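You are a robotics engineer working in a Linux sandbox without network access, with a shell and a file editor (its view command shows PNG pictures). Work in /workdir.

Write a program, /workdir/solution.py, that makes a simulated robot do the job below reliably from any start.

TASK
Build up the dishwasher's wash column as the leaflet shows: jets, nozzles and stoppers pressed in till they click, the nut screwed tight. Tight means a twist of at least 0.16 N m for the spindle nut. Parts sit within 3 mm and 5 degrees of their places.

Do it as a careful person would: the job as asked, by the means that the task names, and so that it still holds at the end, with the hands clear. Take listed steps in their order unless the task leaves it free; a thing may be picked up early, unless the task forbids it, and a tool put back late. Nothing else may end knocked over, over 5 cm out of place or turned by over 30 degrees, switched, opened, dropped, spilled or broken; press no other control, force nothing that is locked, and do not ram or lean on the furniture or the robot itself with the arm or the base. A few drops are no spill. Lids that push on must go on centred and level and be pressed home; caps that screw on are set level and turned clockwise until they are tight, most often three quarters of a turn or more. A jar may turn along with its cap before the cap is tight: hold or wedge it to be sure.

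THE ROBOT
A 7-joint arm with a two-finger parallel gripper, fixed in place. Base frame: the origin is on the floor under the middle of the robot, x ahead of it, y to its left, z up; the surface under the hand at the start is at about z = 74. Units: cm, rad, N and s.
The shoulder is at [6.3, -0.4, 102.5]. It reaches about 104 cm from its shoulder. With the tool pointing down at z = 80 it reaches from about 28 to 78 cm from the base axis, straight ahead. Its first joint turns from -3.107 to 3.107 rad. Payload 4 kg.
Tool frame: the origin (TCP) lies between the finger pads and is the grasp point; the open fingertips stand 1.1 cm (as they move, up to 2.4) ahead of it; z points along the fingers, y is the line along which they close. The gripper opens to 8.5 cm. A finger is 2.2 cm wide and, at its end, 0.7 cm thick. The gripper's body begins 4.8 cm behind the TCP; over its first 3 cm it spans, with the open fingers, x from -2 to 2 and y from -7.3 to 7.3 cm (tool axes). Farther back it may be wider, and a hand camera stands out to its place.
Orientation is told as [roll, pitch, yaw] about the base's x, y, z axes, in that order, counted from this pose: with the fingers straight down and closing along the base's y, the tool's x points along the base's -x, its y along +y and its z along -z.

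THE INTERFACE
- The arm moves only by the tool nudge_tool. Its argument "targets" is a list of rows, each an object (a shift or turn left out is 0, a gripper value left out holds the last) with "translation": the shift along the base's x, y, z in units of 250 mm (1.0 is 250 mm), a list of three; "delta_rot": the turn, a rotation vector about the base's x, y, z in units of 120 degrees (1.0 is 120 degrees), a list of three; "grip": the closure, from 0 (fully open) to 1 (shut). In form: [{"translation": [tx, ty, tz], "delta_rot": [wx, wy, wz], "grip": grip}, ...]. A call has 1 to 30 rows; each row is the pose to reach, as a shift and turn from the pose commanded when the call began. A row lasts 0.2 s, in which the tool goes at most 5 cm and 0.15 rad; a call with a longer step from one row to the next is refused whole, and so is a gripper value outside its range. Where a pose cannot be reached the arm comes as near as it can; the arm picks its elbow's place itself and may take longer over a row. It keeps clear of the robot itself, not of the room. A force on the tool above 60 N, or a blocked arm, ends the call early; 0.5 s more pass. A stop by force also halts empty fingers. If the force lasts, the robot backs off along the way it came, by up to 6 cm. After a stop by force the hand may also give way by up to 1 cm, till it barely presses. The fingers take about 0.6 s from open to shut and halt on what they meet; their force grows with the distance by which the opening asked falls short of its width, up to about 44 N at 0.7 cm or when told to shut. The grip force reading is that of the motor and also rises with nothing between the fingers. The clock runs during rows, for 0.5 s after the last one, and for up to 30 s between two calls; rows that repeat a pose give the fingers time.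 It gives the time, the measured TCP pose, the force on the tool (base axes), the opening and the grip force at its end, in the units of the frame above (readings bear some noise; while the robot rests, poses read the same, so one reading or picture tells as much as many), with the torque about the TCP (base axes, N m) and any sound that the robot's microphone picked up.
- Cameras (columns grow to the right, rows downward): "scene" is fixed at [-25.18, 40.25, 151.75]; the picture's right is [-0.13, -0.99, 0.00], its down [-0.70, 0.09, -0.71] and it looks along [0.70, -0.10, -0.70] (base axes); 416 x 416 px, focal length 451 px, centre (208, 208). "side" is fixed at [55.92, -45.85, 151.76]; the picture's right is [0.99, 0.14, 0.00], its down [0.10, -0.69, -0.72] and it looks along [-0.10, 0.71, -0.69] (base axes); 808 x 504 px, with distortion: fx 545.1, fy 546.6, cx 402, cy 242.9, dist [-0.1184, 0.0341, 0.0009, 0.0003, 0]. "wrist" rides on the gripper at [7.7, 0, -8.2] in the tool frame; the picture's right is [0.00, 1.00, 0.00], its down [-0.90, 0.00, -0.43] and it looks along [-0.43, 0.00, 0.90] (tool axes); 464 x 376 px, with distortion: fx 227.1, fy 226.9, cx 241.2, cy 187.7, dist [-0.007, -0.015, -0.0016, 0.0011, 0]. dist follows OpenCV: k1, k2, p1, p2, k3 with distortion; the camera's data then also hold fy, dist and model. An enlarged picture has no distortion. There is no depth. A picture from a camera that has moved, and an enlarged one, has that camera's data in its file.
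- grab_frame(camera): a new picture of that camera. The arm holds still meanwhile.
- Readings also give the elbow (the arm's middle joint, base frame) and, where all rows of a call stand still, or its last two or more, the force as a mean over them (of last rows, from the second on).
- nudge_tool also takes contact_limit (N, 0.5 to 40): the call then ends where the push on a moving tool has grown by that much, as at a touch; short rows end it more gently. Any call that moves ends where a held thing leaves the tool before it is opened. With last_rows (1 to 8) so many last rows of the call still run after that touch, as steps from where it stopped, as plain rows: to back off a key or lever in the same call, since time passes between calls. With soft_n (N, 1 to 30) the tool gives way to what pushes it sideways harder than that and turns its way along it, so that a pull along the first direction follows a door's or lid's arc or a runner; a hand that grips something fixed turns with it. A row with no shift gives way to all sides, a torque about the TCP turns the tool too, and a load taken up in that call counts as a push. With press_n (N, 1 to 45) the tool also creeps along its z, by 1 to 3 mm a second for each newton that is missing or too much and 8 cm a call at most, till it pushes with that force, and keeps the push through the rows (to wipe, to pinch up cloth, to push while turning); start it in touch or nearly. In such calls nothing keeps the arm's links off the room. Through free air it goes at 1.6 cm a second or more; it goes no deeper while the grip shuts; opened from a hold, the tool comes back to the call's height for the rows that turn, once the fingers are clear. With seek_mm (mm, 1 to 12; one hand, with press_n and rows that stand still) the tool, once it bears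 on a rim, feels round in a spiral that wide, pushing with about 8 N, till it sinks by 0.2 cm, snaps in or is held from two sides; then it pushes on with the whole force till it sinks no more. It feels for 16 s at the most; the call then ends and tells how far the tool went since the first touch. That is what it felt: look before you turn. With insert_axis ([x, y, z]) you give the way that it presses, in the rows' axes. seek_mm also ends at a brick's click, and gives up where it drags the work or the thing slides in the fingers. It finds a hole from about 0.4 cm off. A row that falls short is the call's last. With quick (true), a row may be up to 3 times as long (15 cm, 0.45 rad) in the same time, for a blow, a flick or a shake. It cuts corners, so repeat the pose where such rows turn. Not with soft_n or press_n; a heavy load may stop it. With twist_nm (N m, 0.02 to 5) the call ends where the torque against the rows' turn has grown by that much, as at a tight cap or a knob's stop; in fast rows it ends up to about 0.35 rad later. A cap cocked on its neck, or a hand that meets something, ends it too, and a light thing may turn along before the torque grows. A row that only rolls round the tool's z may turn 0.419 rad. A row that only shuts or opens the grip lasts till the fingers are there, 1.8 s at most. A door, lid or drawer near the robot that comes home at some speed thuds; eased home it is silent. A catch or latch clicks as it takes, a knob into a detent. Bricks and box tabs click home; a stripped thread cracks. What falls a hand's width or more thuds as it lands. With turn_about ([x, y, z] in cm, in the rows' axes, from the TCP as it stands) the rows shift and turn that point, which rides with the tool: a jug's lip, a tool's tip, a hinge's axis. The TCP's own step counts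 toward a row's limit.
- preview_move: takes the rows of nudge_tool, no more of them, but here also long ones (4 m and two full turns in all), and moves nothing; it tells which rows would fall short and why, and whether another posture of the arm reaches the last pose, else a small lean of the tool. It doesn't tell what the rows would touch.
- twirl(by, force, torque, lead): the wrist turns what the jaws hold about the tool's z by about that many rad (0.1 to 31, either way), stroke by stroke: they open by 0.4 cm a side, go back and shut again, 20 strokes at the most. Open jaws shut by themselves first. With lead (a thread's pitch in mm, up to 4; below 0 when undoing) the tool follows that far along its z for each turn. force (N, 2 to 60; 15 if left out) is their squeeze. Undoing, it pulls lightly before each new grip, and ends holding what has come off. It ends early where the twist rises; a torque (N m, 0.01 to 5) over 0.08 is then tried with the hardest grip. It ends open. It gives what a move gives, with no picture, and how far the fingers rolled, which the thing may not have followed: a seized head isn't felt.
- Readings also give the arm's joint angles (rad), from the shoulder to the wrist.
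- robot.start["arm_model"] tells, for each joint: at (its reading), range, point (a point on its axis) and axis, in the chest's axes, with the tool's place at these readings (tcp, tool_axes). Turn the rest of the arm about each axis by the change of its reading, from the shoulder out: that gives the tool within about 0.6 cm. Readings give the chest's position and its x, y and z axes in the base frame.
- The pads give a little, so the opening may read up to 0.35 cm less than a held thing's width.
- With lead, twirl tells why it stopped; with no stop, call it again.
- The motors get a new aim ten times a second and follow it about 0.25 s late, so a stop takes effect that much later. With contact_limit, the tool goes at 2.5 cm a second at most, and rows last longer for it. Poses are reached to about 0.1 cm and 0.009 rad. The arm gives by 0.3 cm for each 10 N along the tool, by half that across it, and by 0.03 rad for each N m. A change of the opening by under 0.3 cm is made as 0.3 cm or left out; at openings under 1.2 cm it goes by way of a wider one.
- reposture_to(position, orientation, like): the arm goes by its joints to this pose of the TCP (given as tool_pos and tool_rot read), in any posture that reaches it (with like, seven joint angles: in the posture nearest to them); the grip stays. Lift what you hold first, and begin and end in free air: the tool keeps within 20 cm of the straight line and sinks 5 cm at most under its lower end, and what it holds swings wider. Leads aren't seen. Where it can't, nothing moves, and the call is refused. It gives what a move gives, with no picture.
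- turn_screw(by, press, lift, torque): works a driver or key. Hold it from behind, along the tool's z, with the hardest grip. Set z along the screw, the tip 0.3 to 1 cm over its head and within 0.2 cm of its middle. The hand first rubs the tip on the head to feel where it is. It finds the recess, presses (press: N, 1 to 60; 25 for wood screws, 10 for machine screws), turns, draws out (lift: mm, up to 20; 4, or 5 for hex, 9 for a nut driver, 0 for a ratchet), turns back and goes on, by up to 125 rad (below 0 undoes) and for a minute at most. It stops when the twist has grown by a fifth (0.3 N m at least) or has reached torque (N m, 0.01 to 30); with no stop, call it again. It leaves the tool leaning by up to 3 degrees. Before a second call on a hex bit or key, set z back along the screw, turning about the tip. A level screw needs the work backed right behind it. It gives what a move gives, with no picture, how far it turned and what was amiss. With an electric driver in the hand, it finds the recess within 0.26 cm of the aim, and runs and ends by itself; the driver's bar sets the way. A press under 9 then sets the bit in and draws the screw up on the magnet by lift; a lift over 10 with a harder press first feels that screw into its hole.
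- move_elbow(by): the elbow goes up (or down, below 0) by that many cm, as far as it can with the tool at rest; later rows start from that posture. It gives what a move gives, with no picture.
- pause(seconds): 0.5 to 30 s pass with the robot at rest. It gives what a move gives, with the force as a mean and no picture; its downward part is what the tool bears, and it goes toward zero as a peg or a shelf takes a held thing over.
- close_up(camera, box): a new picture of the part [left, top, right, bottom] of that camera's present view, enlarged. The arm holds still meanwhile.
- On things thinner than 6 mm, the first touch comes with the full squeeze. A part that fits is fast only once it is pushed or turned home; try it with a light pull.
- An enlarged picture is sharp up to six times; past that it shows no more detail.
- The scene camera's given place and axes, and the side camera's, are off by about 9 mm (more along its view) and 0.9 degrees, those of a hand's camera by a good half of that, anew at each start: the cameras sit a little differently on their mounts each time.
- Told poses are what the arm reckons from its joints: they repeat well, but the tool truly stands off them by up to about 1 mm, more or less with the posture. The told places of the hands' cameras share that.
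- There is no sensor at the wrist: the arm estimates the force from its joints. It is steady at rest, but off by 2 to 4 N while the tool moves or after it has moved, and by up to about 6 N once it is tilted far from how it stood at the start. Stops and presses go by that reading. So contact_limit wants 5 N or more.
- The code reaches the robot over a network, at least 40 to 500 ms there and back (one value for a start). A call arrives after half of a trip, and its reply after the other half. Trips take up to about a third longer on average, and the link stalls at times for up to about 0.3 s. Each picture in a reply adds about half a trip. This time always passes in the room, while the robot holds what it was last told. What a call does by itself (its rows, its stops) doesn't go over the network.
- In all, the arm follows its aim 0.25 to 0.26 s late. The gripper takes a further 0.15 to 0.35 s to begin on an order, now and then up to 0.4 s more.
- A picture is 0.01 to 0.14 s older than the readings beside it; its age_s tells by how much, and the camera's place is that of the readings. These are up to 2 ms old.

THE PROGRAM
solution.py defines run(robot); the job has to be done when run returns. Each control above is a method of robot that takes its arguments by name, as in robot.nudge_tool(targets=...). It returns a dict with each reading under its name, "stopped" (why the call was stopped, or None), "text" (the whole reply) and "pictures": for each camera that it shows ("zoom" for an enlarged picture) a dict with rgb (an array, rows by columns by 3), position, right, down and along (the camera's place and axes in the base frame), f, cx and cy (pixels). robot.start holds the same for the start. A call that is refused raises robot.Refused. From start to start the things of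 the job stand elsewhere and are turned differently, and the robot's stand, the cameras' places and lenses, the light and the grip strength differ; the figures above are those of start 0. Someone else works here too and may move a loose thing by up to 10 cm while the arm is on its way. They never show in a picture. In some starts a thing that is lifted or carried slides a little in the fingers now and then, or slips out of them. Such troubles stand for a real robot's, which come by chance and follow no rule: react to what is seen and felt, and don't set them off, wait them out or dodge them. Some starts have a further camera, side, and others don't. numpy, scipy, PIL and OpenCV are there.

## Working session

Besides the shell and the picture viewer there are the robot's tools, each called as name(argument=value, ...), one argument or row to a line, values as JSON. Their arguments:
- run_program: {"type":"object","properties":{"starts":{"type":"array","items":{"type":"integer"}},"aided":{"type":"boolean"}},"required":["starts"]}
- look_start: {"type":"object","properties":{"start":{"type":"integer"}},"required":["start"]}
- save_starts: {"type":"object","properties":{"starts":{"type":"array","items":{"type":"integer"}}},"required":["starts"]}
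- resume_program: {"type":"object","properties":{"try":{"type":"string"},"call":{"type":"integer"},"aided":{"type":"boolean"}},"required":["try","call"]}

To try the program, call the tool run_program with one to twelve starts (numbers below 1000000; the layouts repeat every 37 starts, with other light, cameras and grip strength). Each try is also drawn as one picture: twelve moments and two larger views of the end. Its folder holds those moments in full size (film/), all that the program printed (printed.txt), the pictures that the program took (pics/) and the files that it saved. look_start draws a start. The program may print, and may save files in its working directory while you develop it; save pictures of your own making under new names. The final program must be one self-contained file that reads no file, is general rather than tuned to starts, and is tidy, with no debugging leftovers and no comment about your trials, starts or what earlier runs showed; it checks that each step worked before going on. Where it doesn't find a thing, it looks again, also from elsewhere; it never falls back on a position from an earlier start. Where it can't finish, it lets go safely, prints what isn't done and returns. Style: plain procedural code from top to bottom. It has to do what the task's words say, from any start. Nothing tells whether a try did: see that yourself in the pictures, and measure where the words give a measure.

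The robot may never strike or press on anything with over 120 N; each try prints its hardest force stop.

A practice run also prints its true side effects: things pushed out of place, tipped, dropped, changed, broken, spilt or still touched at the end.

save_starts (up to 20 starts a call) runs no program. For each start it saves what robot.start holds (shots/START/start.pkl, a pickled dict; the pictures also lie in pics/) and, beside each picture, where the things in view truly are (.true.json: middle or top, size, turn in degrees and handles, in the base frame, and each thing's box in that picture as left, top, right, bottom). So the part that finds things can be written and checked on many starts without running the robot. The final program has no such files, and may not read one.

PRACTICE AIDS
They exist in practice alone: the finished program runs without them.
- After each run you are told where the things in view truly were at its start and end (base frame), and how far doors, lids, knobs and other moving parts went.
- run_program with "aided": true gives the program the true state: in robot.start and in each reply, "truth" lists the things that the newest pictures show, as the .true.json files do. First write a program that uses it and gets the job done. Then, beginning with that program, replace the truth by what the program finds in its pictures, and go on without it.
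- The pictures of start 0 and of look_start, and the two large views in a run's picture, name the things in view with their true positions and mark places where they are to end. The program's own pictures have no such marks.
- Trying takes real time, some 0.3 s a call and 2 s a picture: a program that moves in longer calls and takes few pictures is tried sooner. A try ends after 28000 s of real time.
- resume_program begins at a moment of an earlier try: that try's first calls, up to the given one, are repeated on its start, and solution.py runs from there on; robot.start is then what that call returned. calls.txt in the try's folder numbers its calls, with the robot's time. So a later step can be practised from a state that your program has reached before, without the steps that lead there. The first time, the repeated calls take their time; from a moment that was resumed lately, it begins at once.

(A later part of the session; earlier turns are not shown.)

```bash
cd /workdir; ls; ls dev; wc -l dev/[a-y]_*.py; cat dev/a_head.py dev/b_geom.py
```

```text
dev
m.png
m1.png
m_scene0.png
m_scene1.png
pics
runs
shots
solution.py
start0
a_head.py
b_geom.py
base.py
bx.sh
c_pic.py
cal0.npy
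cal1.py
cal12.npy
cal19.npy
cal2.py
cal3.npy
cal3.py
cal4.npy
cal6.npy
d_hand.py
e1.py
e2.py
e_cal.py
ed.py
err0.npy
err12.npy
err19.npy
err3.npy
err4.npy
err6.npy
f_look.py
g_room.py
geo1.py
h_find.py
i_survey.py
j_grasp.py
k_work.py
lib.py
m_run.py
mont.py
mos.py
o1.txt
o2.txt
p1.py
p2.py
p3.py
p4.py
p5.py
p6.py
p7.py
p8.py
t1.py
t10.py
t11.py
t12.py
t13.py
t14.py
t15.py
t16.py
t17.py
t18.py
t19.py
t2.py
t20.py
t21.py
t22.py
t3.py
t4.py
t5.py
t6.py
t7.py
t8.py
t9.py
vis0.py
z_exp.py
   67 dev/a_head.py
   97 dev/b_geom.py
  141 dev/c_pic.py
  154 dev/d_hand.py
   36 dev/e_cal.py
   70 dev/f_look.py
  157 dev/g_room.py
   92 dev/h_find.py
  221 dev/i_survey.py
  247 dev/j_grasp.py
  362 dev/k_work.py
   41 dev/m_run.py
 1685 total
"""Builds up the dishwasher's wash column in the order of the leaflet.

Lengths are in cm, angles in rad, forces in N. A pose is a position and a rotation matrix. The
hand's attitude is told by its heading (where the side with the camera points) and its lean about
the closing line (above 0 the camera is on the upper side).
"""
import cv2
import numpy as np
from scipy.optimize import least_squares
from scipy.spatial.transform import Rotation

UP = np.array([0.0, 0.0, 1.0])

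# Turned parts as (radius, height) outlines. Height 0 is the face that a part is seated on.
PROFILE = {
    'jet': [(0, -0.8), (0.36, -0.8), (0.45, -0.68), (0.45, 0), (0.8, 0), (0.8, 1.1), (0.48, 1.4), (0.2, 1.4), (0, 1.4)],
    'nozzle': [(0, -0.8), (0.22, -0.8), (0.32, -0.68), (0.32, 0), (0.7, 0), (0.7, 1.1), (0.42, 1.4), (0.1, 1.4), (0, 1.4)],
    'stopper': [(0, -0.8), (0.48, -0.8), (0.6, -0.68), (0.6, 0), (1.0, 0), (1.0, 1.0), (0, 1.25)],
    'bung': [(0, -2.2), (0.88, -2.2), (1.0, -2.08), (1.0, 0), (1.3, 0), (1.3, 1.25), (1.15, 1.4), (0, 1.4)],
    'ring': [(0.65, 0), (1.6, 0), (1.6, 0.8), (0.65, 0.8)],
    'bush': [(0.65, 0), (1.2, 0), (1.2, 1.6), (0.65, 1.6)],
    'nut': [(0.62, 0), (1.6, 0), (1.6, 1.5), (0.62, 1.5)],
    'cup': [(0, 0), (2.15, 0), (2.15, 3.4), (1.95, 3.4), (1.95, 0.2), (0, 0.2)],
}
COLOURED, TWO_SIDED = ('jet', 'nozzle', 'stopper', 'bung'), ('ring', 'bush', 'nut')
# The parts that are pressed in: their arm, and their holes' distances from its hub.
PLUGS = {'stopper': ('wash arm', [14.4]), 'jet': ('wash arm', [5.2, 10.0]), 'nozzle': ('rinse arm', [6.5, 13.0])}
# How a part is held: its radius there, the stretch of its height that the pads touch, the height that they
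# should stay above, and how far over its seat it may be let go.
HOLD = {'jet': (0.8, 0, 1.1, 0.05, 0.4), 'nozzle': (0.7, 0, 1.1, 0.05, 0.4), 'stopper': (1.0, 0, 1.0, 0.05, 0.4),
        'bung': (1.3, 0, 1.25, -0.2, 1.0), 'cup': (2.15, 2.3, 3.4, 1.9, 0.9), 'ring': (1.6, 0, 0.8, -0.2, 3.2), 'bush': (1.2, 0, 1.6, 0, 2.5),
        'nut': (1.6, 0, 1.5, 0.2, 0.0), 'wash arm': (1.5, -1.6, 0, -1.6, 2.5), 'rinse arm': (1.15, -1.2, 0.4, -1.2, 2.5)}
# Spray arms, from the middle of the upper face; holes are (distance from the hub, radius).
ARM = {
    'wash arm': dict(length=32.0, width=3.0, depth=1.6, hub=(1.5, 1.0), holes=[(5.2, 0.52), (10.0, 0.52), (14.4, 0.67)]),
    'rinse arm': dict(length=29.0, width=2.2, depth=1.2, hub=(1.15, 0.8), holes=[(6.5, 0.38), (13.0, 0.38)]),
}
# The column, from the middle of its block's upper face.
BLOCK = (20.0, 14.0, 3.0)
CUP_WELLS, CUP_WELL_RADIUS = [(6.2, 1.2), (-6.2, 1.2)], 2.275
BUNG_WELL, BUNG_WELL_RADIUS = (0.0, -4.7), 1.075
WELL_DEPTH, BOSS_HEIGHT, SPINDLE_HEIGHT = 2.2, 2.0, 11.35
THICKNESS = {'ring': 0.8, 'wash arm': 2.6, 'bush': 1.6, 'rinse arm': 2.0}

# The trays, from the middle of the floor: the rack's middle and length, its holes, and the side of the arm's two rests.
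TRAY = {
    'wash tray': dict(rack=(0.0, 27.8), holes=[(-12.5, 0.5), (-7.5, 0.5), (-2.5, 0.5), (2.5, 0.5), (7.5, 0.65), (12.5, 0.65)], rests=7.0),
    'rinse tray': dict(rack=(-5.0, 17.8), holes=[(-12.5, 0.36), (-7.5, 0.36), (-2.5, 0.36), (2.5, 0.36)], rests=-7.0),
}
TRAY_SIZE, TRAY_FLOOR, RIM = (34.0, 22.0), 0.4, 0.4
# How many there are of each part, in the order in which they are looked for.
COUNT = {'wash arm': 1, 'rinse arm': 1, 'jet': 4, 'stopper': 2, 'bung': 1, 'ring': 2, 'bush': 1, 'nozzle': 4, 'cup': 2, 'nut': 1}

LEAFLET = ['bung', 'cup', 'cup', 'ring', 'wash arm'] + ['stopper'] * 2 + ['jet'] * 4 + ['bush', 'rinse arm'] + ['nozzle'] * 4 + ['ring', 'nut']
# Where a part is tried if it meets its seat's rim: along the hand's heading, and across it.
TRIALS = [(0, 0), (0.2, 0), (-0.2, 0), (0, 0.2), (0, -0.2), (0.4, 0), (-0.4, 0), (0.25, 0.25), (-0.25, -0.25), (0.25, -0.25), (-0.25, 0.25)]
NUT_TWIST, NUT_PITCH = 0.35, 1.75

state = {}


class Setback(Exception):
    """A move went wrong, and the step has to be taken up anew."""


class Unfinished(Exception):
    """The job cannot be carried on."""


# ---------------------------------------------------------------- geometry

def wrap(angle):
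    return (angle + np.pi) % (2 * np.pi) - np.pi


def unit(vector):
    return vector / np.linalg.norm(vector, axis=-1, keepdims=True)


def flat(angle):
    return np.array([np.cos(angle), np.sin(angle), 0.0])


def bearing(vector):
    return np.arctan2(vector[1], vector[0])


def apart(first, second):
    """The distance between points as seen from above."""
    return np.linalg.norm(np.subtract(first, second)[..., :2], axis=-1)


def turned(vector):
    return Rotation.from_rotvec(vector).as_matrix()


def turn_between(first, second):
    return Rotation.from_matrix(second @ first.T).as_rotvec()


def frame_along(axis):
    """A rotation whose z is the given axis."""
    side = unit(np.cross([1, 0, 0] if abs(axis[2]) > 0.7 else UP, axis))
    return np.stack([side, np.cross(axis, side), axis], 1)


def circle(x, y, z, radius, count=32):
    """Edge samples, each a point and its tangent."""
    a = (np.arange(count) + 0.5) * 2 * np.pi / count
    return np.stack([x + radius * np.cos(a), y + radius * np.sin(a), z + 0 * a, -np.sin(a), np.cos(a), 0 * a], 1)


def segment(start, end, spacing):
    start, run = np.array(start, float), np.subtract(end, start)
    count = max(2, int(np.linalg.norm(run) / spacing))
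    return np.hstack([start + np.outer((np.arange(count) + 0.5) / count, run), np.tile(unit(run), (count, 1))])


def rectangle(length, width, z, spacing=0.5, x=0.0, y=0.0):
    corners = [(x + a * length / 2, y + b * width / 2, z) for a, b in ((-1, -1), (1, -1), (1, 1), (-1, 1))]
    return np.vstack([segment(corners[i - 1], corners[i], spacing) for i in range(4)])


def placed(edges, pos, rot):
    return np.hstack([edges[:, :3] @ rot.T + pos, edges[:, 3:] @ rot.T])


def inside_part(kind, points):
    """Which points, in a turned part's own frame, lie in its material."""
    if ('section', kind) not in state:
        section = np.zeros((400, 150), np.uint8)
        cv2.fillPoly(section, [np.int32(np.round(np.array(PROFILE[kind]) * 50 + [0, 150]))], 1)
        state['section', kind] = cv2.erode(section, np.ones((3, 3), np.uint8)) > 0
    r = np.clip(np.hypot(points[..., 0], points[..., 1]) * 50 + 0.5, 0, 149).astype(int)
    return state['section', kind][np.clip(points[..., 2] * 50 + 150.5, 0, 399).astype(int), r]


def outline(kind, eye):
    """The edges of a thing that show from the point eye, both in the thing's own frame."""
    if kind == 'column':
        return np.vstack([rectangle(*BLOCK[:2], 0), circle(*BUNG_WELL, 0, BUNG_WELL_RADIUS, 24),
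                          circle(0, 0, BOSS_HEIGHT, 1.7, 24), circle(0, 0, SPINDLE_HEIGHT, 0.5, 16)]
                         + [circle(x, y, 0, CUP_WELL_RADIUS, 40) for x, y in CUP_WELLS])
    if kind in TRAY:
        tray = TRAY[kind]
        return np.vstack([rectangle(tray['rack'][1], 2.4, 1.0, x=tray['rack'][0])] + [circle(x, 0, 1.0, r, 12) for x, r in tray['holes']]
                         + [rectangle(0.8, 4.4, 0.8, x=x, y=tray['rests']) for x in (-11, 11)])
    if kind in ARM:
        arm = ARM[kind]
        radius, height = arm['hub']
        rim = rectangle(arm['length'], arm['width'], 0, 0.3)
        return np.vstack([rim[np.abs(rim[:, 0]) > radius + 0.5], circle(0, 0, height, radius), circle(0, 0, height, 0.67, 20)]
                         + [circle(side * x, 0, 0, r, 20) for x, r in arm['holes'] for side in (-1, 1)])
    profile = PROFILE[kind]
    edges = [circle(0, 0, z, r, int(16 + 20 * r)) for (r, z), (_, below) in zip(profile, np.roll(profile, 1, 0)) if r > 0 and not 0 < z - below < 0.2]
    for (r0, z0), (r1, z1) in zip(profile, profile[1:]):
        if z1 - z0 > 0.25:
            cosine = (r0 + (r1 - r0) * (eye[2] - z0) / (z1 - z0)) / max(np.hypot(eye[0], eye[1]), 1e-6)
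            for side in (-1, 1) if abs(cosine) < 1 else ():
                way = flat(bearing(eye) + side * np.arccos(cosine))
                edges.append(segment(r0 * way + z0 * UP, r1 * way + z1 * UP, 0.1))
    edges = np.vstack(edges)
    sight = edges[:, None, :3] + np.geomspace(0.08, 5, 30)[:, None] * unit(eye - edges[:, :3])[:, None]
    return edges[~inside_part(kind, sight).any(1)]
```

```bash
cd /workdir; cat dev/d_hand.py dev/g_room.py
```

```text
# ---------------------------------------------------------------- the hand

SHOULDER = np.array([6.0, 0.0, 102.5])
UPPER_ARM, FOREARM, WRIST_TO_TOOL = 42.1, 31.4, 31.0
CAMERA = np.array([7.7, 0.0, -8.2])
FULL_WIDTH, PAD_HALF_WIDTH = 8.5, 1.1
FINGER_BOXES = 7


def tip_reach(width):
    """How far the fingertips stand ahead of the tool point at this opening."""
    return np.interp(width, [0, 1.7, 3.0, 4.3, 6.0, 7.3, 8.5], [2.4, 2.39, 2.32, 2.19, 1.88, 1.55, 1.1])


def hand_boxes(width, link_gap=-1.6):
    """The hand as boxes in the tool frame: pads, fingers, links and palm, then wrist, camera and plug."""
    tip, half = tip_reach(width), width / 2
    boxes = []
    for x, inner, outer, back, front in ((1.1, half, half + 0.75, tip - 3.75, tip), (0.8, half + 0.7, half + 1.45, tip - 3.75, tip - 0.9),
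                                         (1.95, max(half + link_gap, 0.1), 6.3 + half / 4, -7.8, tip - 3.6)):
        boxes += [([-x, inner, back], [x, outer, front]), ([-x, -outer, back], [x, -inner, front])]
    boxes += [([-2.0, -4.0, -8.0], [2.0, 4.0, -4.8]), ([-4.0, -4.0, -12.0], [4.0, 4.0, -7.8]), ([-4.7, -4.7, -36.0], [4.7, 4.7, -12.0]),
              ([4.0, -1.4, -11.2], [10.1, 1.4, -7.5]), ([4.0, -4.6, -16.0], [7.6, 4.6, -11.2]), ([-6.4, -1.6, -13.0], [-4.0, 1.6, -8.4])]
    return np.array(boxes)


def attitude(heading, lean=0.0):
    return turned((heading + np.pi) * UP) @ turned([0, lean, 0]) @ np.diag([-1.0, 1.0, -1.0])


def heading_of(rot):
    return bearing(rot[:, 1]) + np.pi / 2


def lean_of(rot):
    return np.arctan2(rot[:, 2] @ flat(heading_of(rot)), -rot[2, 2])


def azimuth(pos):
    return bearing(pos - SHOULDER)


def polar(radius, angle, z):
    return np.r_[SHOULDER[:2], z] + radius * flat(angle)


def posture(pos, rot):
    """The joint angles for a tool pose with the elbow up, or None beyond the arm's reach."""
    wrist = pos - WRIST_TO_TOOL * rot[:, 2] - SHOULDER
    span = np.linalg.norm(wrist)
    if not UPPER_ARM - FOREARM < span < UPPER_ARM + FOREARM:
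        return None
    elbow = np.arccos((span ** 2 - UPPER_ARM ** 2 - FOREARM ** 2) / (2 * UPPER_ARM * FOREARM))
    shoulder = np.arccos(wrist[2] / span) - np.arctan2(FOREARM * np.sin(elbow), UPPER_ARM + FOREARM * np.cos(elbow))
    turn = bearing(wrist)
    forearm = np.sin(shoulder + elbow) * flat(turn) + np.cos(shoulder + elbow) * UP
    level, hinge = flat(turn + np.pi / 2), unit(np.cross(forearm, rot[:, 2]) + 1e-9)
    return np.array([turn, shoulder, 0.0, elbow, np.arctan2(np.cross(hinge, level) @ forearm, hinge @ level),
                     np.arccos(forearm @ rot[:, 2]), np.arctan2(hinge @ rot[:, 0], -hinge @ rot[:, 1])])


def strain(pos, rot):
    """How near a pose takes the arm to its limits: 0 is easy, and from 1 on it is out of reach."""
    joints = posture(pos, rot)
    if joints is None:
        return 9.0
    elbow, twist, bend, roll = np.abs(joints[3:])
    return max(0, (0.8 - elbow) / 0.45, (elbow - 2.1) / 0.35, (twist - 1.6) / 0.6, (0.7 - bend) / 0.4, (bend - 1.6) / 0.35, (roll - 2.2) / 0.65)


def act(name, **arguments):
    reply = getattr(state['robot'], name)(**arguments)
    take_readings(reply)
    return reply


def take_readings(reply):
    if 'tool_pos' in reply:
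        state['pos'], state['width'] = np.array(reply['tool_pos'], float), reply['width']
        state['rot'] = Rotation.from_euler('xyz', reply['tool_rot']).as_matrix() @ np.diag([-1.0, 1.0, -1.0])
        state['aim'], state['reply'] = (state['pos'], state['rot']), reply
    state['heard'] += str(reply.get('heard', ''))


def follow(path, width=None, **options):
    """Takes the tool through the poses of the path. Returns the last reply."""
    while path:
        pos, rot = state['aim']
        rows = []
        for to_pos, to_rot in path[:30]:
            turn = turn_between(rot, to_rot)
            if np.linalg.norm(turn) > 2.8:
                break
            rows.append({'translation': ((to_pos - pos) / 25).tolist(), 'delta_rot': (turn / np.radians(120)).tolist()})
            if width is not None:
                rows[-1]['grip'] = float(np.clip(1 - width / FULL_WIDTH, 0, 1))
        reply = act('nudge_tool', targets=rows, **options)
        (pos, rot), path = path[len(rows) - 1], path[len(rows):]
        if reply['stopped']:
            break
        if np.linalg.norm(pos - state['pos']) < 0.13 and np.linalg.norm(turn_between(rot, state['rot'])) < 0.013:
            state['aim'] = (pos, rot)
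        elif path and np.linalg.norm(pos - state['pos']) > 0.6:
            break
    return reply


def move(pos, rot=None, width=None, step=4.0, **options):
    """Goes straight to a pose, in rows of up to step cm."""
    start, start_rot = state['aim']
    turn = np.zeros(3) if rot is None else turn_between(start_rot, rot)
    count = int(max(np.linalg.norm(pos - start) / step, np.linalg.norm(turn) / 0.125)) + 1
    shares = np.arange(1, count + 1) / count
    return follow([(start + share * (pos - start), turned(share * turn) @ start_rot) for share in shares], width, **options)


def shift(offset, step=4.0, **options):
    return move(state['aim'][0] + offset, None, step=step, **options)


def settle(pos, rot):
    """Goes to a pose and trims what the arm misses of it."""
    move(pos, rot)
    for _ in range(3):
        miss = pos - state['pos']
        if np.abs(miss).max() < 0.055 and np.linalg.norm(turn_between(rot, state['rot'])) < 0.011:
            break
        move(state['aim'][0] + np.clip(miss, -0.04, 0.04) if np.abs(miss).max() < 0.1 else pos, rot)
    return np.linalg.norm(pos - state['pos']) < 0.2


def set_width(width):
    return follow([state['aim']], width)


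def picture_of(point, span):
    """An enlarged picture from the hand's camera, about span cm wide at the point."""
    lens = state['lens']
    view = corrected(dict(lens, told=(state['pos'] + state['rot'] @ lens['pos'], state['rot'] @ lens['rot'])), state['camera error'])
    size = np.array(lens['size'], float)
    half = size / 2 * np.clip(span * lens['f'] / ((point - view['pos']) @ view['rot'][:, 2]) / size[0], 1 / 6, 0.95)
    middle = np.clip(project(view, point), half, size - half)
    aim = state['aim']
    picture = act('close_up', camera='wrist', box=np.r_[middle - half, middle + half].tolist())['pictures']['zoom']
    state['aim'] = aim
    return as_view(picture)


def note_lens(picture):
    axes = np.stack([picture['right'], picture['down'], picture['along']], 1)
    state['lens'] = dict(pos=(picture['position'] - state['pos']) @ state['rot'], rot=state['rot'].T @ axes, f=picture['f'],
                         cx=picture['cx'], cy=picture['cy'], size=picture['rgb'].shape[1::-1])


# ---------------------------------------------------------------- the room and the way through it

def window(centre, half, cell):
    """A square grid on the table."""
    return dict(corner=np.array(centre[:2], float) - half, cell=cell, size=(int(2 * half / cell),) * 2)


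def cells_of(grid, points):
    return (np.asarray(points)[..., :2] - grid['corner']) / grid['cell']


def value_at(grid, values, points):
    x, y = np.moveaxis(np.clip(cells_of(grid, points) + 0.5, 0, grid['size'][0] - 1).astype(int), -1, 0)
    return values[y, x]


def disc(grid, radius):
    return cv2.getStructuringElement(cv2.MORPH_ELLIPSE, (2 * round(radius / grid['cell']) + 1,) * 2)


def lattice(xs, ys, zs):
    return np.stack(np.meshgrid(xs, ys, zs), -1).reshape(-1, 3)


def slab(x, y, length, width, low, high):
    return lattice([x - length / 2, x + length / 2], [y - width / 2, y + width / 2], [low, high])


def frustum(first, second):
    return np.vstack([circle(0, 0, z, r, 24)[:, :3] for r, z in (first, second)])


def solids(kind):
    """A thing as convex solids, each given by its corners in the thing's own frame."""
    if kind == 'column':
        return [slab(0, 0, *BLOCK[:2], -BLOCK[2], 0), frustum((1.7, 0), (1.7, BOSS_HEIGHT))]
    if kind == 'spindle':
        return [frustum((0.6, 0), (0.6, SPINDLE_HEIGHT))]
    if kind in TRAY:
        tray, (length, width) = TRAY[kind], TRAY_SIZE
        return ([slab(0, 0, length, width, 0, 0), slab(tray['rack'][0], 0, tray['rack'][1], 2.4, 0, 1.0)]
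                + [piece for side in (-1, 1) for piece in (slab(side * (length - RIM) / 2, 0, RIM, width, 0, 0.6),
                                                           slab(0, side * (width - RIM) / 2, length, RIM, 0, 0.6),
                                                           slab(side * 11, tray['rests'], 0.8, 4.4, 0, 0.8))])
    if kind in ARM:
        arm = ARM[kind]
        return ([slab(share * arm['length'], 0, arm['length'] / 16, arm['width'], -arm['depth'], 0) for share in np.arange(-7.5, 8) / 16]
                + [frustum((arm['hub'][0], 0), arm['hub'])])
    return [frustum(*pair) for pair in zip(PROFILE[kind], PROFILE[kind][1:])]


def solids_of(thing):
    if ('solids', thing['kind']) not in state:
        state['solids', thing['kind']] = solids(thing['kind'])
    return [corners @ thing['rot'].T + thing['pos'] for corners in state['solids', thing['kind']]]


def height_map(grid, things):
    """The height of the table, of these things and of what else stands on it, over a grid."""
    heights = np.full(grid['size'], state['table'], np.float32)
    for corners in sorted((corners for thing in things for corners in solids_of(thing)), key=lambda corners: corners[:, 2].max()):
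        cv2.fillConvexPoly(heights, cv2.convexHull(np.int32(cells_of(grid, corners) * 16)), corners[:, 2].max(), shift=4)
    room = state['room']
    onto = np.c_[np.eye(2) * grid['cell'] / room['cell'], cells_of(room, grid['corner'])]
    return np.maximum(heights, cv2.warpAffine(state['clutter'], onto, grid['size'], flags=cv2.INTER_NEAREST | cv2.WARP_INVERSE_MAP))


def others(*left_out):
    return [thing for thing in state['things'] if not any(thing is other for other in left_out)]


def room_map(things, margin):
    return cv2.dilate(height_map(state['room'], things), disc(state['room'], margin))


def headroom(grid, heights, points):
    """How far a set of points may sink before it touches the height map."""
    return (points[..., 2] - value_at(grid, heights, points)).min(-1)


def underside(width, lean):
    """Points on the faces of the hand that look down at this lean: those of the fingers, and those of the rest."""
    key = ('underside', round(width, 1), lean > 0)
    if key not in state:
        faces = []
        for index, box in enumerate(hand_boxes(key[1])):
            x, y, z = (np.linspace(low, high, int((high - low) / (0.25 if index < 4 else 1.0)) + 2) for low, high in box.T)
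            faces.append(np.vstack([lattice(x, y, z[-1]), lattice(x[0 if lean > 0 else -1], y, z)]))
        state[key] = np.vstack(faces[:4]), np.vstack(faces[4:])
    return state[key]


def swings(start, end):
    """Ways round the robot's base from one pose to another, with the hand leaning early, evenly, late or not in between."""
    first, last = (np.array([apart(pos, SHOULDER), azimuth(pos), pos[2], wrap(heading_of(rot) - azimuth(pos)), lean_of(rot)])
                   for pos, rot in (start, end))
    roll = state['reply']['joint angles'][6]
    first[3] = roll + wrap(first[3] - roll)
    turned_first, turned_last = np.r_[first[:4], last[4]], np.r_[last[:4], first[4]]
    upright = [np.r_[min(key[0], 62), key[1:4], 0] for key in (first, last)]
    for keys in ([first, last], [first, turned_last, last], [first, turned_first, last], [first, *upright, last]):
        path = [start]
        for a, b in zip(keys, keys[1:]):
            run = b - a
            count = int(max(np.linalg.norm(run[:3] * [1, max(a[0], b[0]), 1]) / 3, np.hypot(run[1] + run[3], run[4]) / 0.13)) + 1
            for key in a + np.outer(np.arange(1, count + 1) / count, run):
                path.append((polar(*key[:3]), attitude(key[1] + key[3], key[4])))
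        yield path


def arched(path, heights, width):
    """The path, raised so that the hand and what it holds pass over the height map."""
    load = np.vstack(solids_of(state['held'])) if state['held'] else np.zeros((0, 3))
    z = np.array([pos[2] + max(0, 1.5 - headroom(state['room'], heights, np.vstack([*underside(width, lean_of(rot)), load]) @ rot.T + pos))
                  for pos, rot in path])
    for _ in range(len(z) ** 2):
        z[1:-1] = np.maximum(z[1:-1], (z[:-2] + z[2:]) / 2)
    return [(np.r_[pos[:2], height], rot) for (pos, rot), height in zip(path, z)]


def way_to(pos, rot, width):
    """The easiest path to a pose over all that stands in the way, and its strain."""
    heights = np.maximum(room_map(state['things'], 2.0), state['table'] + 4)
    best = (None, np.inf)
    for path in swings(state['aim'], (pos, rot)):
        path = arched(path, heights, width)
        worst = max(strain(*pose) for pose in path)
        if worst < best[1]:
            best = (path, worst)
        if worst < max(0.8, strain(pos, rot), strain(*state['aim'])) + 0.1:
            break
    return best


def expect(reply):
    if reply['stopped']:
        raise Setback(reply['stopped'])


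def travel(pos, rot, width=None):
    """Goes to a pose: straight up as far as is needed, over all that stands in the way, and straight down."""
    path, _ = way_to(pos, rot, max(state['width'], width or 0))
    if path[0][0][2] > state['aim'][0][2] + 0.3:
        expect(move(path[0][0]))
    steps = []
    for (a, _), (b, to_rot) in zip(path, path[1:]):
        count = int(np.linalg.norm(b - a) / 4.5) + 1
        steps += [(a + (b - a) * (index + 1) / count, to_rot) for index in range(count)]
    expect(follow(steps, width))
    if np.linalg.norm(path[-1][0] - state['pos']) > 1.0 or np.linalg.norm(turn_between(rot, state['rot'])) > 0.1:
        raise Setback('the arm fell short')
    if abs(state['reply']['joint angles'][2]) > 0.45:
        act('move_elbow', by=10)
    if np.linalg.norm(pos - state['pos']) > 0.2:
        expect(move(pos, rot))
```

```bash
cd /workdir; cat dev/j_grasp.py
```

```text
# ---------------------------------------------------------------- planning

def mounted(kind):
    return [thing for thing in state['things'] if thing['kind'] == kind and thing.get('mounted')]


def loose(kind):
    return [thing for thing in state['things'] if thing['kind'] == kind and not thing.get('mounted')]


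def on_spindle(kind):
    return kind in (*TWO_SIDED, *ARM)


def proper_yaw(kind):
    return bearing(state['column']['rot'][:, 0]) + (np.pi / 2 if kind == 'rinse arm' else 0)


def seats(kind):
    """The free places for a part of this kind, each told as the part would be once it is mounted there."""
    base = mounted(PLUGS[kind][0])[0] if kind in PLUGS else state['column']
    if kind in PLUGS:
        spots = [(side * x, 0, 0) for x in PLUGS[kind][1] for side in (-1, 1)]
    elif on_spindle(kind):
        stack = sum(len(mounted(other)) * thickness for other, thickness in THICKNESS.items())
        spots = [(0, 0, BOSS_HEIGHT + stack + (ARM[kind]['depth'] if kind in ARM else 0))]
    else:
        spots = [(*BUNG_WELL, 0)] if kind == 'bung' else [(*well, -WELL_DEPTH) for well in CUP_WELLS]
    places = [dict(kind=kind, pos=base['pos'] + base['rot'] @ spot, rot=turned(proper_yaw(kind) * UP), mounted=base, spot=np.array(spot, float)) for spot in spots]
    return [place for place in places if all(np.linalg.norm(place['pos'] - other['pos']) > 1 for other in mounted(kind))]


def riders(arm):
    return [thing for thing in state['things'] if thing.get('mounted') is arm]


def turn_arm_model(arm, yaw):
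    """Notes that a mounted arm, with what is pressed into it, stands at this yaw."""
    arm['rot'] = turned(yaw * UP)
    for plug in riders(arm):
        plug['pos'] = arm['pos'] + arm['rot'] @ plug['spot']


def contacts(part, for_seat):
    """Ways for the pads to meet a part: the hand's heading, the width between them, and the points at which they touch."""
    kind, axis = part['kind'], part['rot'][:, 2]
    radius, low, high = HOLD[kind][:3]
    line = part['pos'] + np.outer(np.linspace(low, high, 7)[1:-1], axis)
    if kind in ARM:
        return [(bearing(side * part['rot'][:, 0]), 2 * radius, line + x * part['rot'][:, 0]) for side in (-1, 1) for x in (0, -3.5, 3.5, -7, 7)]
    if abs(axis[2]) > 0.98:
        return [(heading, 2 * radius, line) for heading in np.arange(24) * np.pi / 12]
    ways, corners = [(bearing(side * axis), 2 * radius, line) for side in (-1, 1)], np.vstack(solids_of(part))
    for heading in [] if for_seat else bearing(axis) + np.arange(48) * np.pi / 24:
        across = corners @ flat(heading + np.pi / 2)
        ends = np.array([corners[across < across.min() + 0.03].mean(0), corners[across > across.max() - 0.03].mean(0)])
        if abs(np.sin(heading - bearing(axis))) > 0.1 and np.ptp(across) > 0.88 * np.linalg.norm(ends[1] - ends[0]):
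            ways.append((heading, np.ptp(across), ends))
    return ways


def in_hand(part, pos, rot, width):
    """The part in the frame of a hand at this pose. The pads set it straight if it lies nearly square to them."""
    held = dict(kind=part['kind'], pos=(part['pos'] - pos) @ rot, rot=rot.T @ part['rot'], width=width)
    if abs(held['rot'][1, 2]) < 0.21:
        centre, axis, across = centre_of(held) * [1, 0, 1], unit(held['rot'][:, 2] * [1, 0, 1]), np.array([0.0, 1.0, 0.0])
        held['rot'] = np.stack([np.cross(across, axis), across, axis], 1)
        held['pos'] = held['pos'] + centre - centre_of(held)
    return held


def upright_lean(held):
    """The hand's lean at which the held part stands upright."""
    return np.arctan2(held['rot'][0, 2], -held['rot'][2, 2])


def finger_points(width, opening, lean):
    return np.vstack([underside(width, lean)[0], underside(opening, lean)[0]])


def effort(pos, rot):
    return max(strain(pos, rot), strain(pos + 6 * UP, rot))


def grips(part, for_seat):
    """Ways to take a part, best first. With for_seat, the pads leave free the end that goes into its seat."""
    kind, things, grid = part['kind'], others(part), window(centre_of(part), 12 if part['kind'] in ARM else 8, 0.05)
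    fine, coarse = height_map(grid, things), room_map(things, 0.8)
    maps = [(gap, cv2.dilate(fine, disc(grid, margin)), cost) for gap, margin, cost in ((0.7, 0.35, 0), (0.4, 0.2, 0.15), (0.22, 0.1, 0.4))]
    slides, lifts, found = np.arange(-12, 13) * 0.1, np.arange(40) * 0.1, []
    for heading, width, line in contacts(part, for_seat):
        tip = tip_reach(width)
        for lean in np.radians([-30, -20, -15, -10, -5, 0, 10, 20, 30, 45, 60] if len(line) > 2 else [-15, 0, 20, 40]):
            rot = attitude(heading, lean)
            start = line.mean(0) - tip * rot[:, 2]
            held, load = in_hand(part, start, rot, width), effort(start, rot)
            if load >= 1 or for_seat and not can_stand(held):
                continue
            doubt = sum(np.linalg.norm(turn_between(rot, tried)) < 0.3 for tried in part.get('tried', []))
            body = 0.5 - headroom(state['room'], coarse, underside(width + 1.4, lean)[1] @ rot.T + start)
            corners = lattice([-PAD_HALF_WIDTH, PAD_HALF_WIDTH], [0], [tip - 3.75, tip]) @ rot.T
            for gap, heights, cost in maps:
                starts = start + np.outer(slides, flat(heading))
                floor = -headroom(grid, heights, finger_points(width, width + 2 * gap, lean) @ rot.T + starts[:, None])
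                poses = starts[:, None] + (np.maximum(floor + 0.05, body)[:, None] + lifts)[..., None] * UP
                x, _, z = np.moveaxis((line - poses[:, :, None]) @ rot, -1, 0)
                depth = np.clip(np.minimum(tip - z, PAD_HALF_WIDTH - np.abs(x)), -0.1, 0.7)
                depth = depth.mean(-1) if len(line) > 2 else 0.5 * depth.min(-1) + 0.2 * depth.max(-1)
                costs = np.interp(depth, [0.07, 0.08, 0.15, 0.35, 0.7], [99, 3, 1.6, 0.5, 0]) + 0.15 * np.abs(x.mean(-1)) + 0.03 * np.abs(tip - 1.1 - z.mean(-1))
                if for_seat:
                    spare = ((poses[:, :, None] + corners - part['pos']) @ part['rot'][:, 2]).min(-1) - HOLD[kind][3]
                    costs += np.interp(spare, [-0.41, -0.4, -0.01, 0, 0.15], [99, 1.1, 0.8, 0.25, 0]) + 99 * (kind == 'nut') * (np.abs(x.mean(-1)) > 0.05)
                best = np.unravel_index(costs.argmin(), costs.shape)
                if costs[best] < 9:
                    found.append(dict(part=part, pos=poses[best], rot=rot, opening=width + 2 * gap, held=in_hand(part, poses[best], rot, width),
                                      floor=starts[best[0], 2] + floor[best[0]],
                                      cost=costs[best] + cost + 0.6 * doubt + 0.6 * load ** 2 + 0.5 * abs(lean) + 0.1 * apart(line.mean(0), centre_of(part))))
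    return sorted(found, key=lambda grip: grip['cost'])


def can_stand(held):
    """Whether the hand can lean so that the held part stands upright; for the nut it must not lean at all."""
    lean = upright_lean(held)
    return abs(held['rot'][1, 2]) < 0.1 and (abs(lean) < 0.06 if held['kind'] == 'nut' else -0.75 < lean < 1.55)


def seat_maps(kind):
    """The free seats for a kind, each with the height maps that the fingers and the rest of the hand have to clear there."""
    things = [thing for thing in state['things'] if not (on_spindle(kind) and thing['kind'] == 'spindle')]
    coarse, found = room_map(things, 0.6), []
    for seat in seats(kind):
        grid = window(seat['pos'], 12 if kind in ARM else 8, 0.1)
        found.append((seat, grid, cv2.dilate(height_map(grid, things), disc(grid, 0.2)), coarse))
    return found


def sag(seat):
    """How far a seat sinks under a push, since the arms rock on the spindle."""
    return 0.05 * abs(seat['spot'][0]) if seat['kind'] in PLUGS else 0.0


def seating(held, maps):
    """The best way to put the held part on a free seat, or None. It tells the hand's attitude, and how far short of the seat it has to stop."""
    kind, lean, found = held['kind'], upright_lean(held), []
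    fingers, body = finger_points(held['width'], held['width'] + 0.8, lean), underside(held['width'] + 0.8, lean)[1]
    for seat, grid, fine, coarse in maps if can_stand(held) else []:
        for heading in proper_yaw(kind) + np.arange(0, 2 * np.pi, np.pi if kind in ARM else np.pi / 18):
            rot = attitude(heading, lean)
            pos = seat['pos'] - rot @ held['pos']
            load = max(effort(pos, rot), strain(pos + (10 if on_spindle(kind) else 3) * UP, rot))
            if load >= 1:
                continue
            room = headroom(state['room'], coarse, body @ rot.T + pos) - sag(seat) - 0.2
            short = max(0, -room, -headroom(grid, fine, fingers @ rot.T + pos))
            if on_spindle(kind) and abs(held['pos'][0]) < 3:
                short = max(short, state['column']['pos'][2] + SPINDLE_HEIGHT - pos[2] - 4.4 * np.cos(lean))
            if short <= HOLD[kind][4] and not (kind in PLUGS and room < 0):
                turn = abs(wrap(heading - azimuth(pos)))
                found.append(dict(seat=seat, rot=rot, short=short, cost=0.8 * load ** 2 + 0.1 * short + 0.15 * max(0, 2 - room) + 0.05 * turn))
    return min(found, key=lambda way: way['cost'], default=None)


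def parking_places():
    """Clear places on the trays' floors, the handiest first."""
    room, level = state['room'], state['table'] + TRAY_FLOOR
    clear = cv2.distanceTransform(np.uint8(np.abs(room_map(state['things'], 0) - level) < 0.1), cv2.DIST_L2, 5) * room['cell']
    y, x = np.indices(room['size']) * room['cell'] + (room['corner'] - SHOULDER[:2])[::-1, None, None]
    score = np.where(clear > 2, np.minimum(clear, 4.2) + 10 - np.maximum(np.abs(np.hypot(x, y) - 52), 8) / 6 + 0.01 * clear, 0).astype(np.float32)
    return [place for place, _ in peaks(score, room, level, 0, 3)][:4]


def parking(held, places, heights):
    """The best way to lay the held part down so that it can be taken better: upright, or else a plug on its side."""
    kind, found = held['kind'], []
    corners = np.vstack(solids_of(held))
    for lean in np.r_[np.radians([-25, -10, 0, 15, 30, 45, 60]), np.clip(upright_lean(held), -0.45, 1.05)]:
        fingers, body = finger_points(held['width'], held['width'] + 1.0, lean), underside(held['width'] + 1.0, lean)[1]
        for place in places:
            for heading in azimuth(place) + np.arange(-5, 6) * 0.5:
                rot = attitude(heading, lean)
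                pos = place - rot @ centre_of(held)
                pos[2] = place[2] - (corners @ rot[2]).min()
                drop = max(0, place[2] - pos[2] - (fingers @ rot[2]).min(), 0.5 - headroom(state['room'], heights, body @ rot.T + pos))
                axis, load = rot @ held['rot'][:, 2], effort(pos, rot)
                tilt = np.arccos(np.clip(abs(axis[2]) if kind in TWO_SIDED else axis[2], -1, 1))
                lying = abs(tilt - np.pi / 2) + 0.3 * max(0, abs(wrap(bearing(axis) - azimuth(place))) - 0.8)
                miss = min(4 * tilt + 0.1, lying) if kind in COLOURED else min(tilt, lying + 1)
                if load < 1 and drop < 0.8:
                    found.append(dict(pos=pos + drop * UP, rot=rot, cost=2 * miss + drop + 0.6 * load ** 2 + 0.3 * abs(lean)
                                      + 0.01 * apart(place, state['pos']) + 0.02 * max(0, apart(place, SHOULDER) - 58)))
    return min(found, key=lambda way: way['cost'], default=None)


def swing_path(arm, yaw):
    """The hand's poses for turning a mounted arm to this yaw by one of its ends, or None if it cannot be done."""
    now, kind, found = bearing(arm['rot'][:, 0]), arm['kind'], []
    heights, width = room_map(others(arm, *riders(arm)), 0.8), ARM[kind]['width']
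    hand = np.vstack(underside(width + 1.6, 0))
    angles = np.linspace(now, now + wrap(yaw - now), int(abs(wrap(yaw - now)) / 0.06) + 2)
    if any(headroom(state['room'], state['clutter'], arm['pos'] + np.outer([-17, -13, 13, 17], flat(angle))) < 2.5 for angle in angles):
        return None
    for end in (0, np.pi):
        for facing in (0, np.pi):
            path = [(arm['pos'] + (ARM[kind]['length'] / 2 - 4) * flat(angle + end) + (tip_reach(width) - 0.8 * ARM[kind]['depth']) * UP,
                     attitude(angle + end + facing)) for angle in angles]
            load = max(effort(*pose) for pose in path)
            if load < 1 and all(headroom(state['room'], heights, hand @ rot.T + pos) > 0.3 for pos, rot in path):
                found.append((load, path))
    return min(found, key=lambda way: way[0], default=(0, None))[1]


def best_grip(parts, for_seat, dearest):
    """The best grip on one of these parts, either to mount it or to lay it down elsewhere; None if there is none."""
    options = sorted((grip for part in parts for grip in grips(part, for_seat) if grip['cost'] < dearest), key=lambda grip: grip['cost'])
    best, least = None, np.inf
    if options:
        maps, places, heights = seat_maps(parts[0]['kind']), parking_places(), room_map(state['things'], 0.8)
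        for grip in options[:60 if for_seat else 25]:
            way = grip['cost'] < least - 0.3 and (seating(grip['held'], maps) if for_seat else parking(grip['held'], places, heights))
            if way and grip['cost'] + way['cost'] < least:
                best, least = dict(grip, way=way, for_seat=for_seat), grip['cost'] + way['cost']
    return best


def plan(kind):
    """How to go on with a kind of part: a grip, and the arm that has to be swung first, if any, with its new yaw.

    A sure grip that leads to the seat comes first, then laying a part down where it is better to take, then any grip.
    """
    arms = [arm for name in ARM for arm in mounted(name)][::-1]
    awkward = [part for part in loose(kind) if not part.get('parked') and kind not in ARM]
    for parts, for_seat, dearest in ((loose(kind), True, 1.45), (awkward, False, 2.0), (loose(kind), True, 9), (loose(kind), False, 9)):
        grip = best_grip(parts, for_seat, dearest)
        if grip:
            return grip, None, None
        for turn in np.radians([30, -30, 60, -60, 90, -90]) if parts else []:
            for arm in arms:
                now = bearing(arm['rot'][:, 0])
                if swing_path(arm, now + turn):
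                    turn_arm_model(arm, now + turn)
                    grip = best_grip(parts, for_seat, dearest)
                    turn_arm_model(arm, now)
                    if grip:
                        return grip, arm, now + turn
    return None, None, None
```

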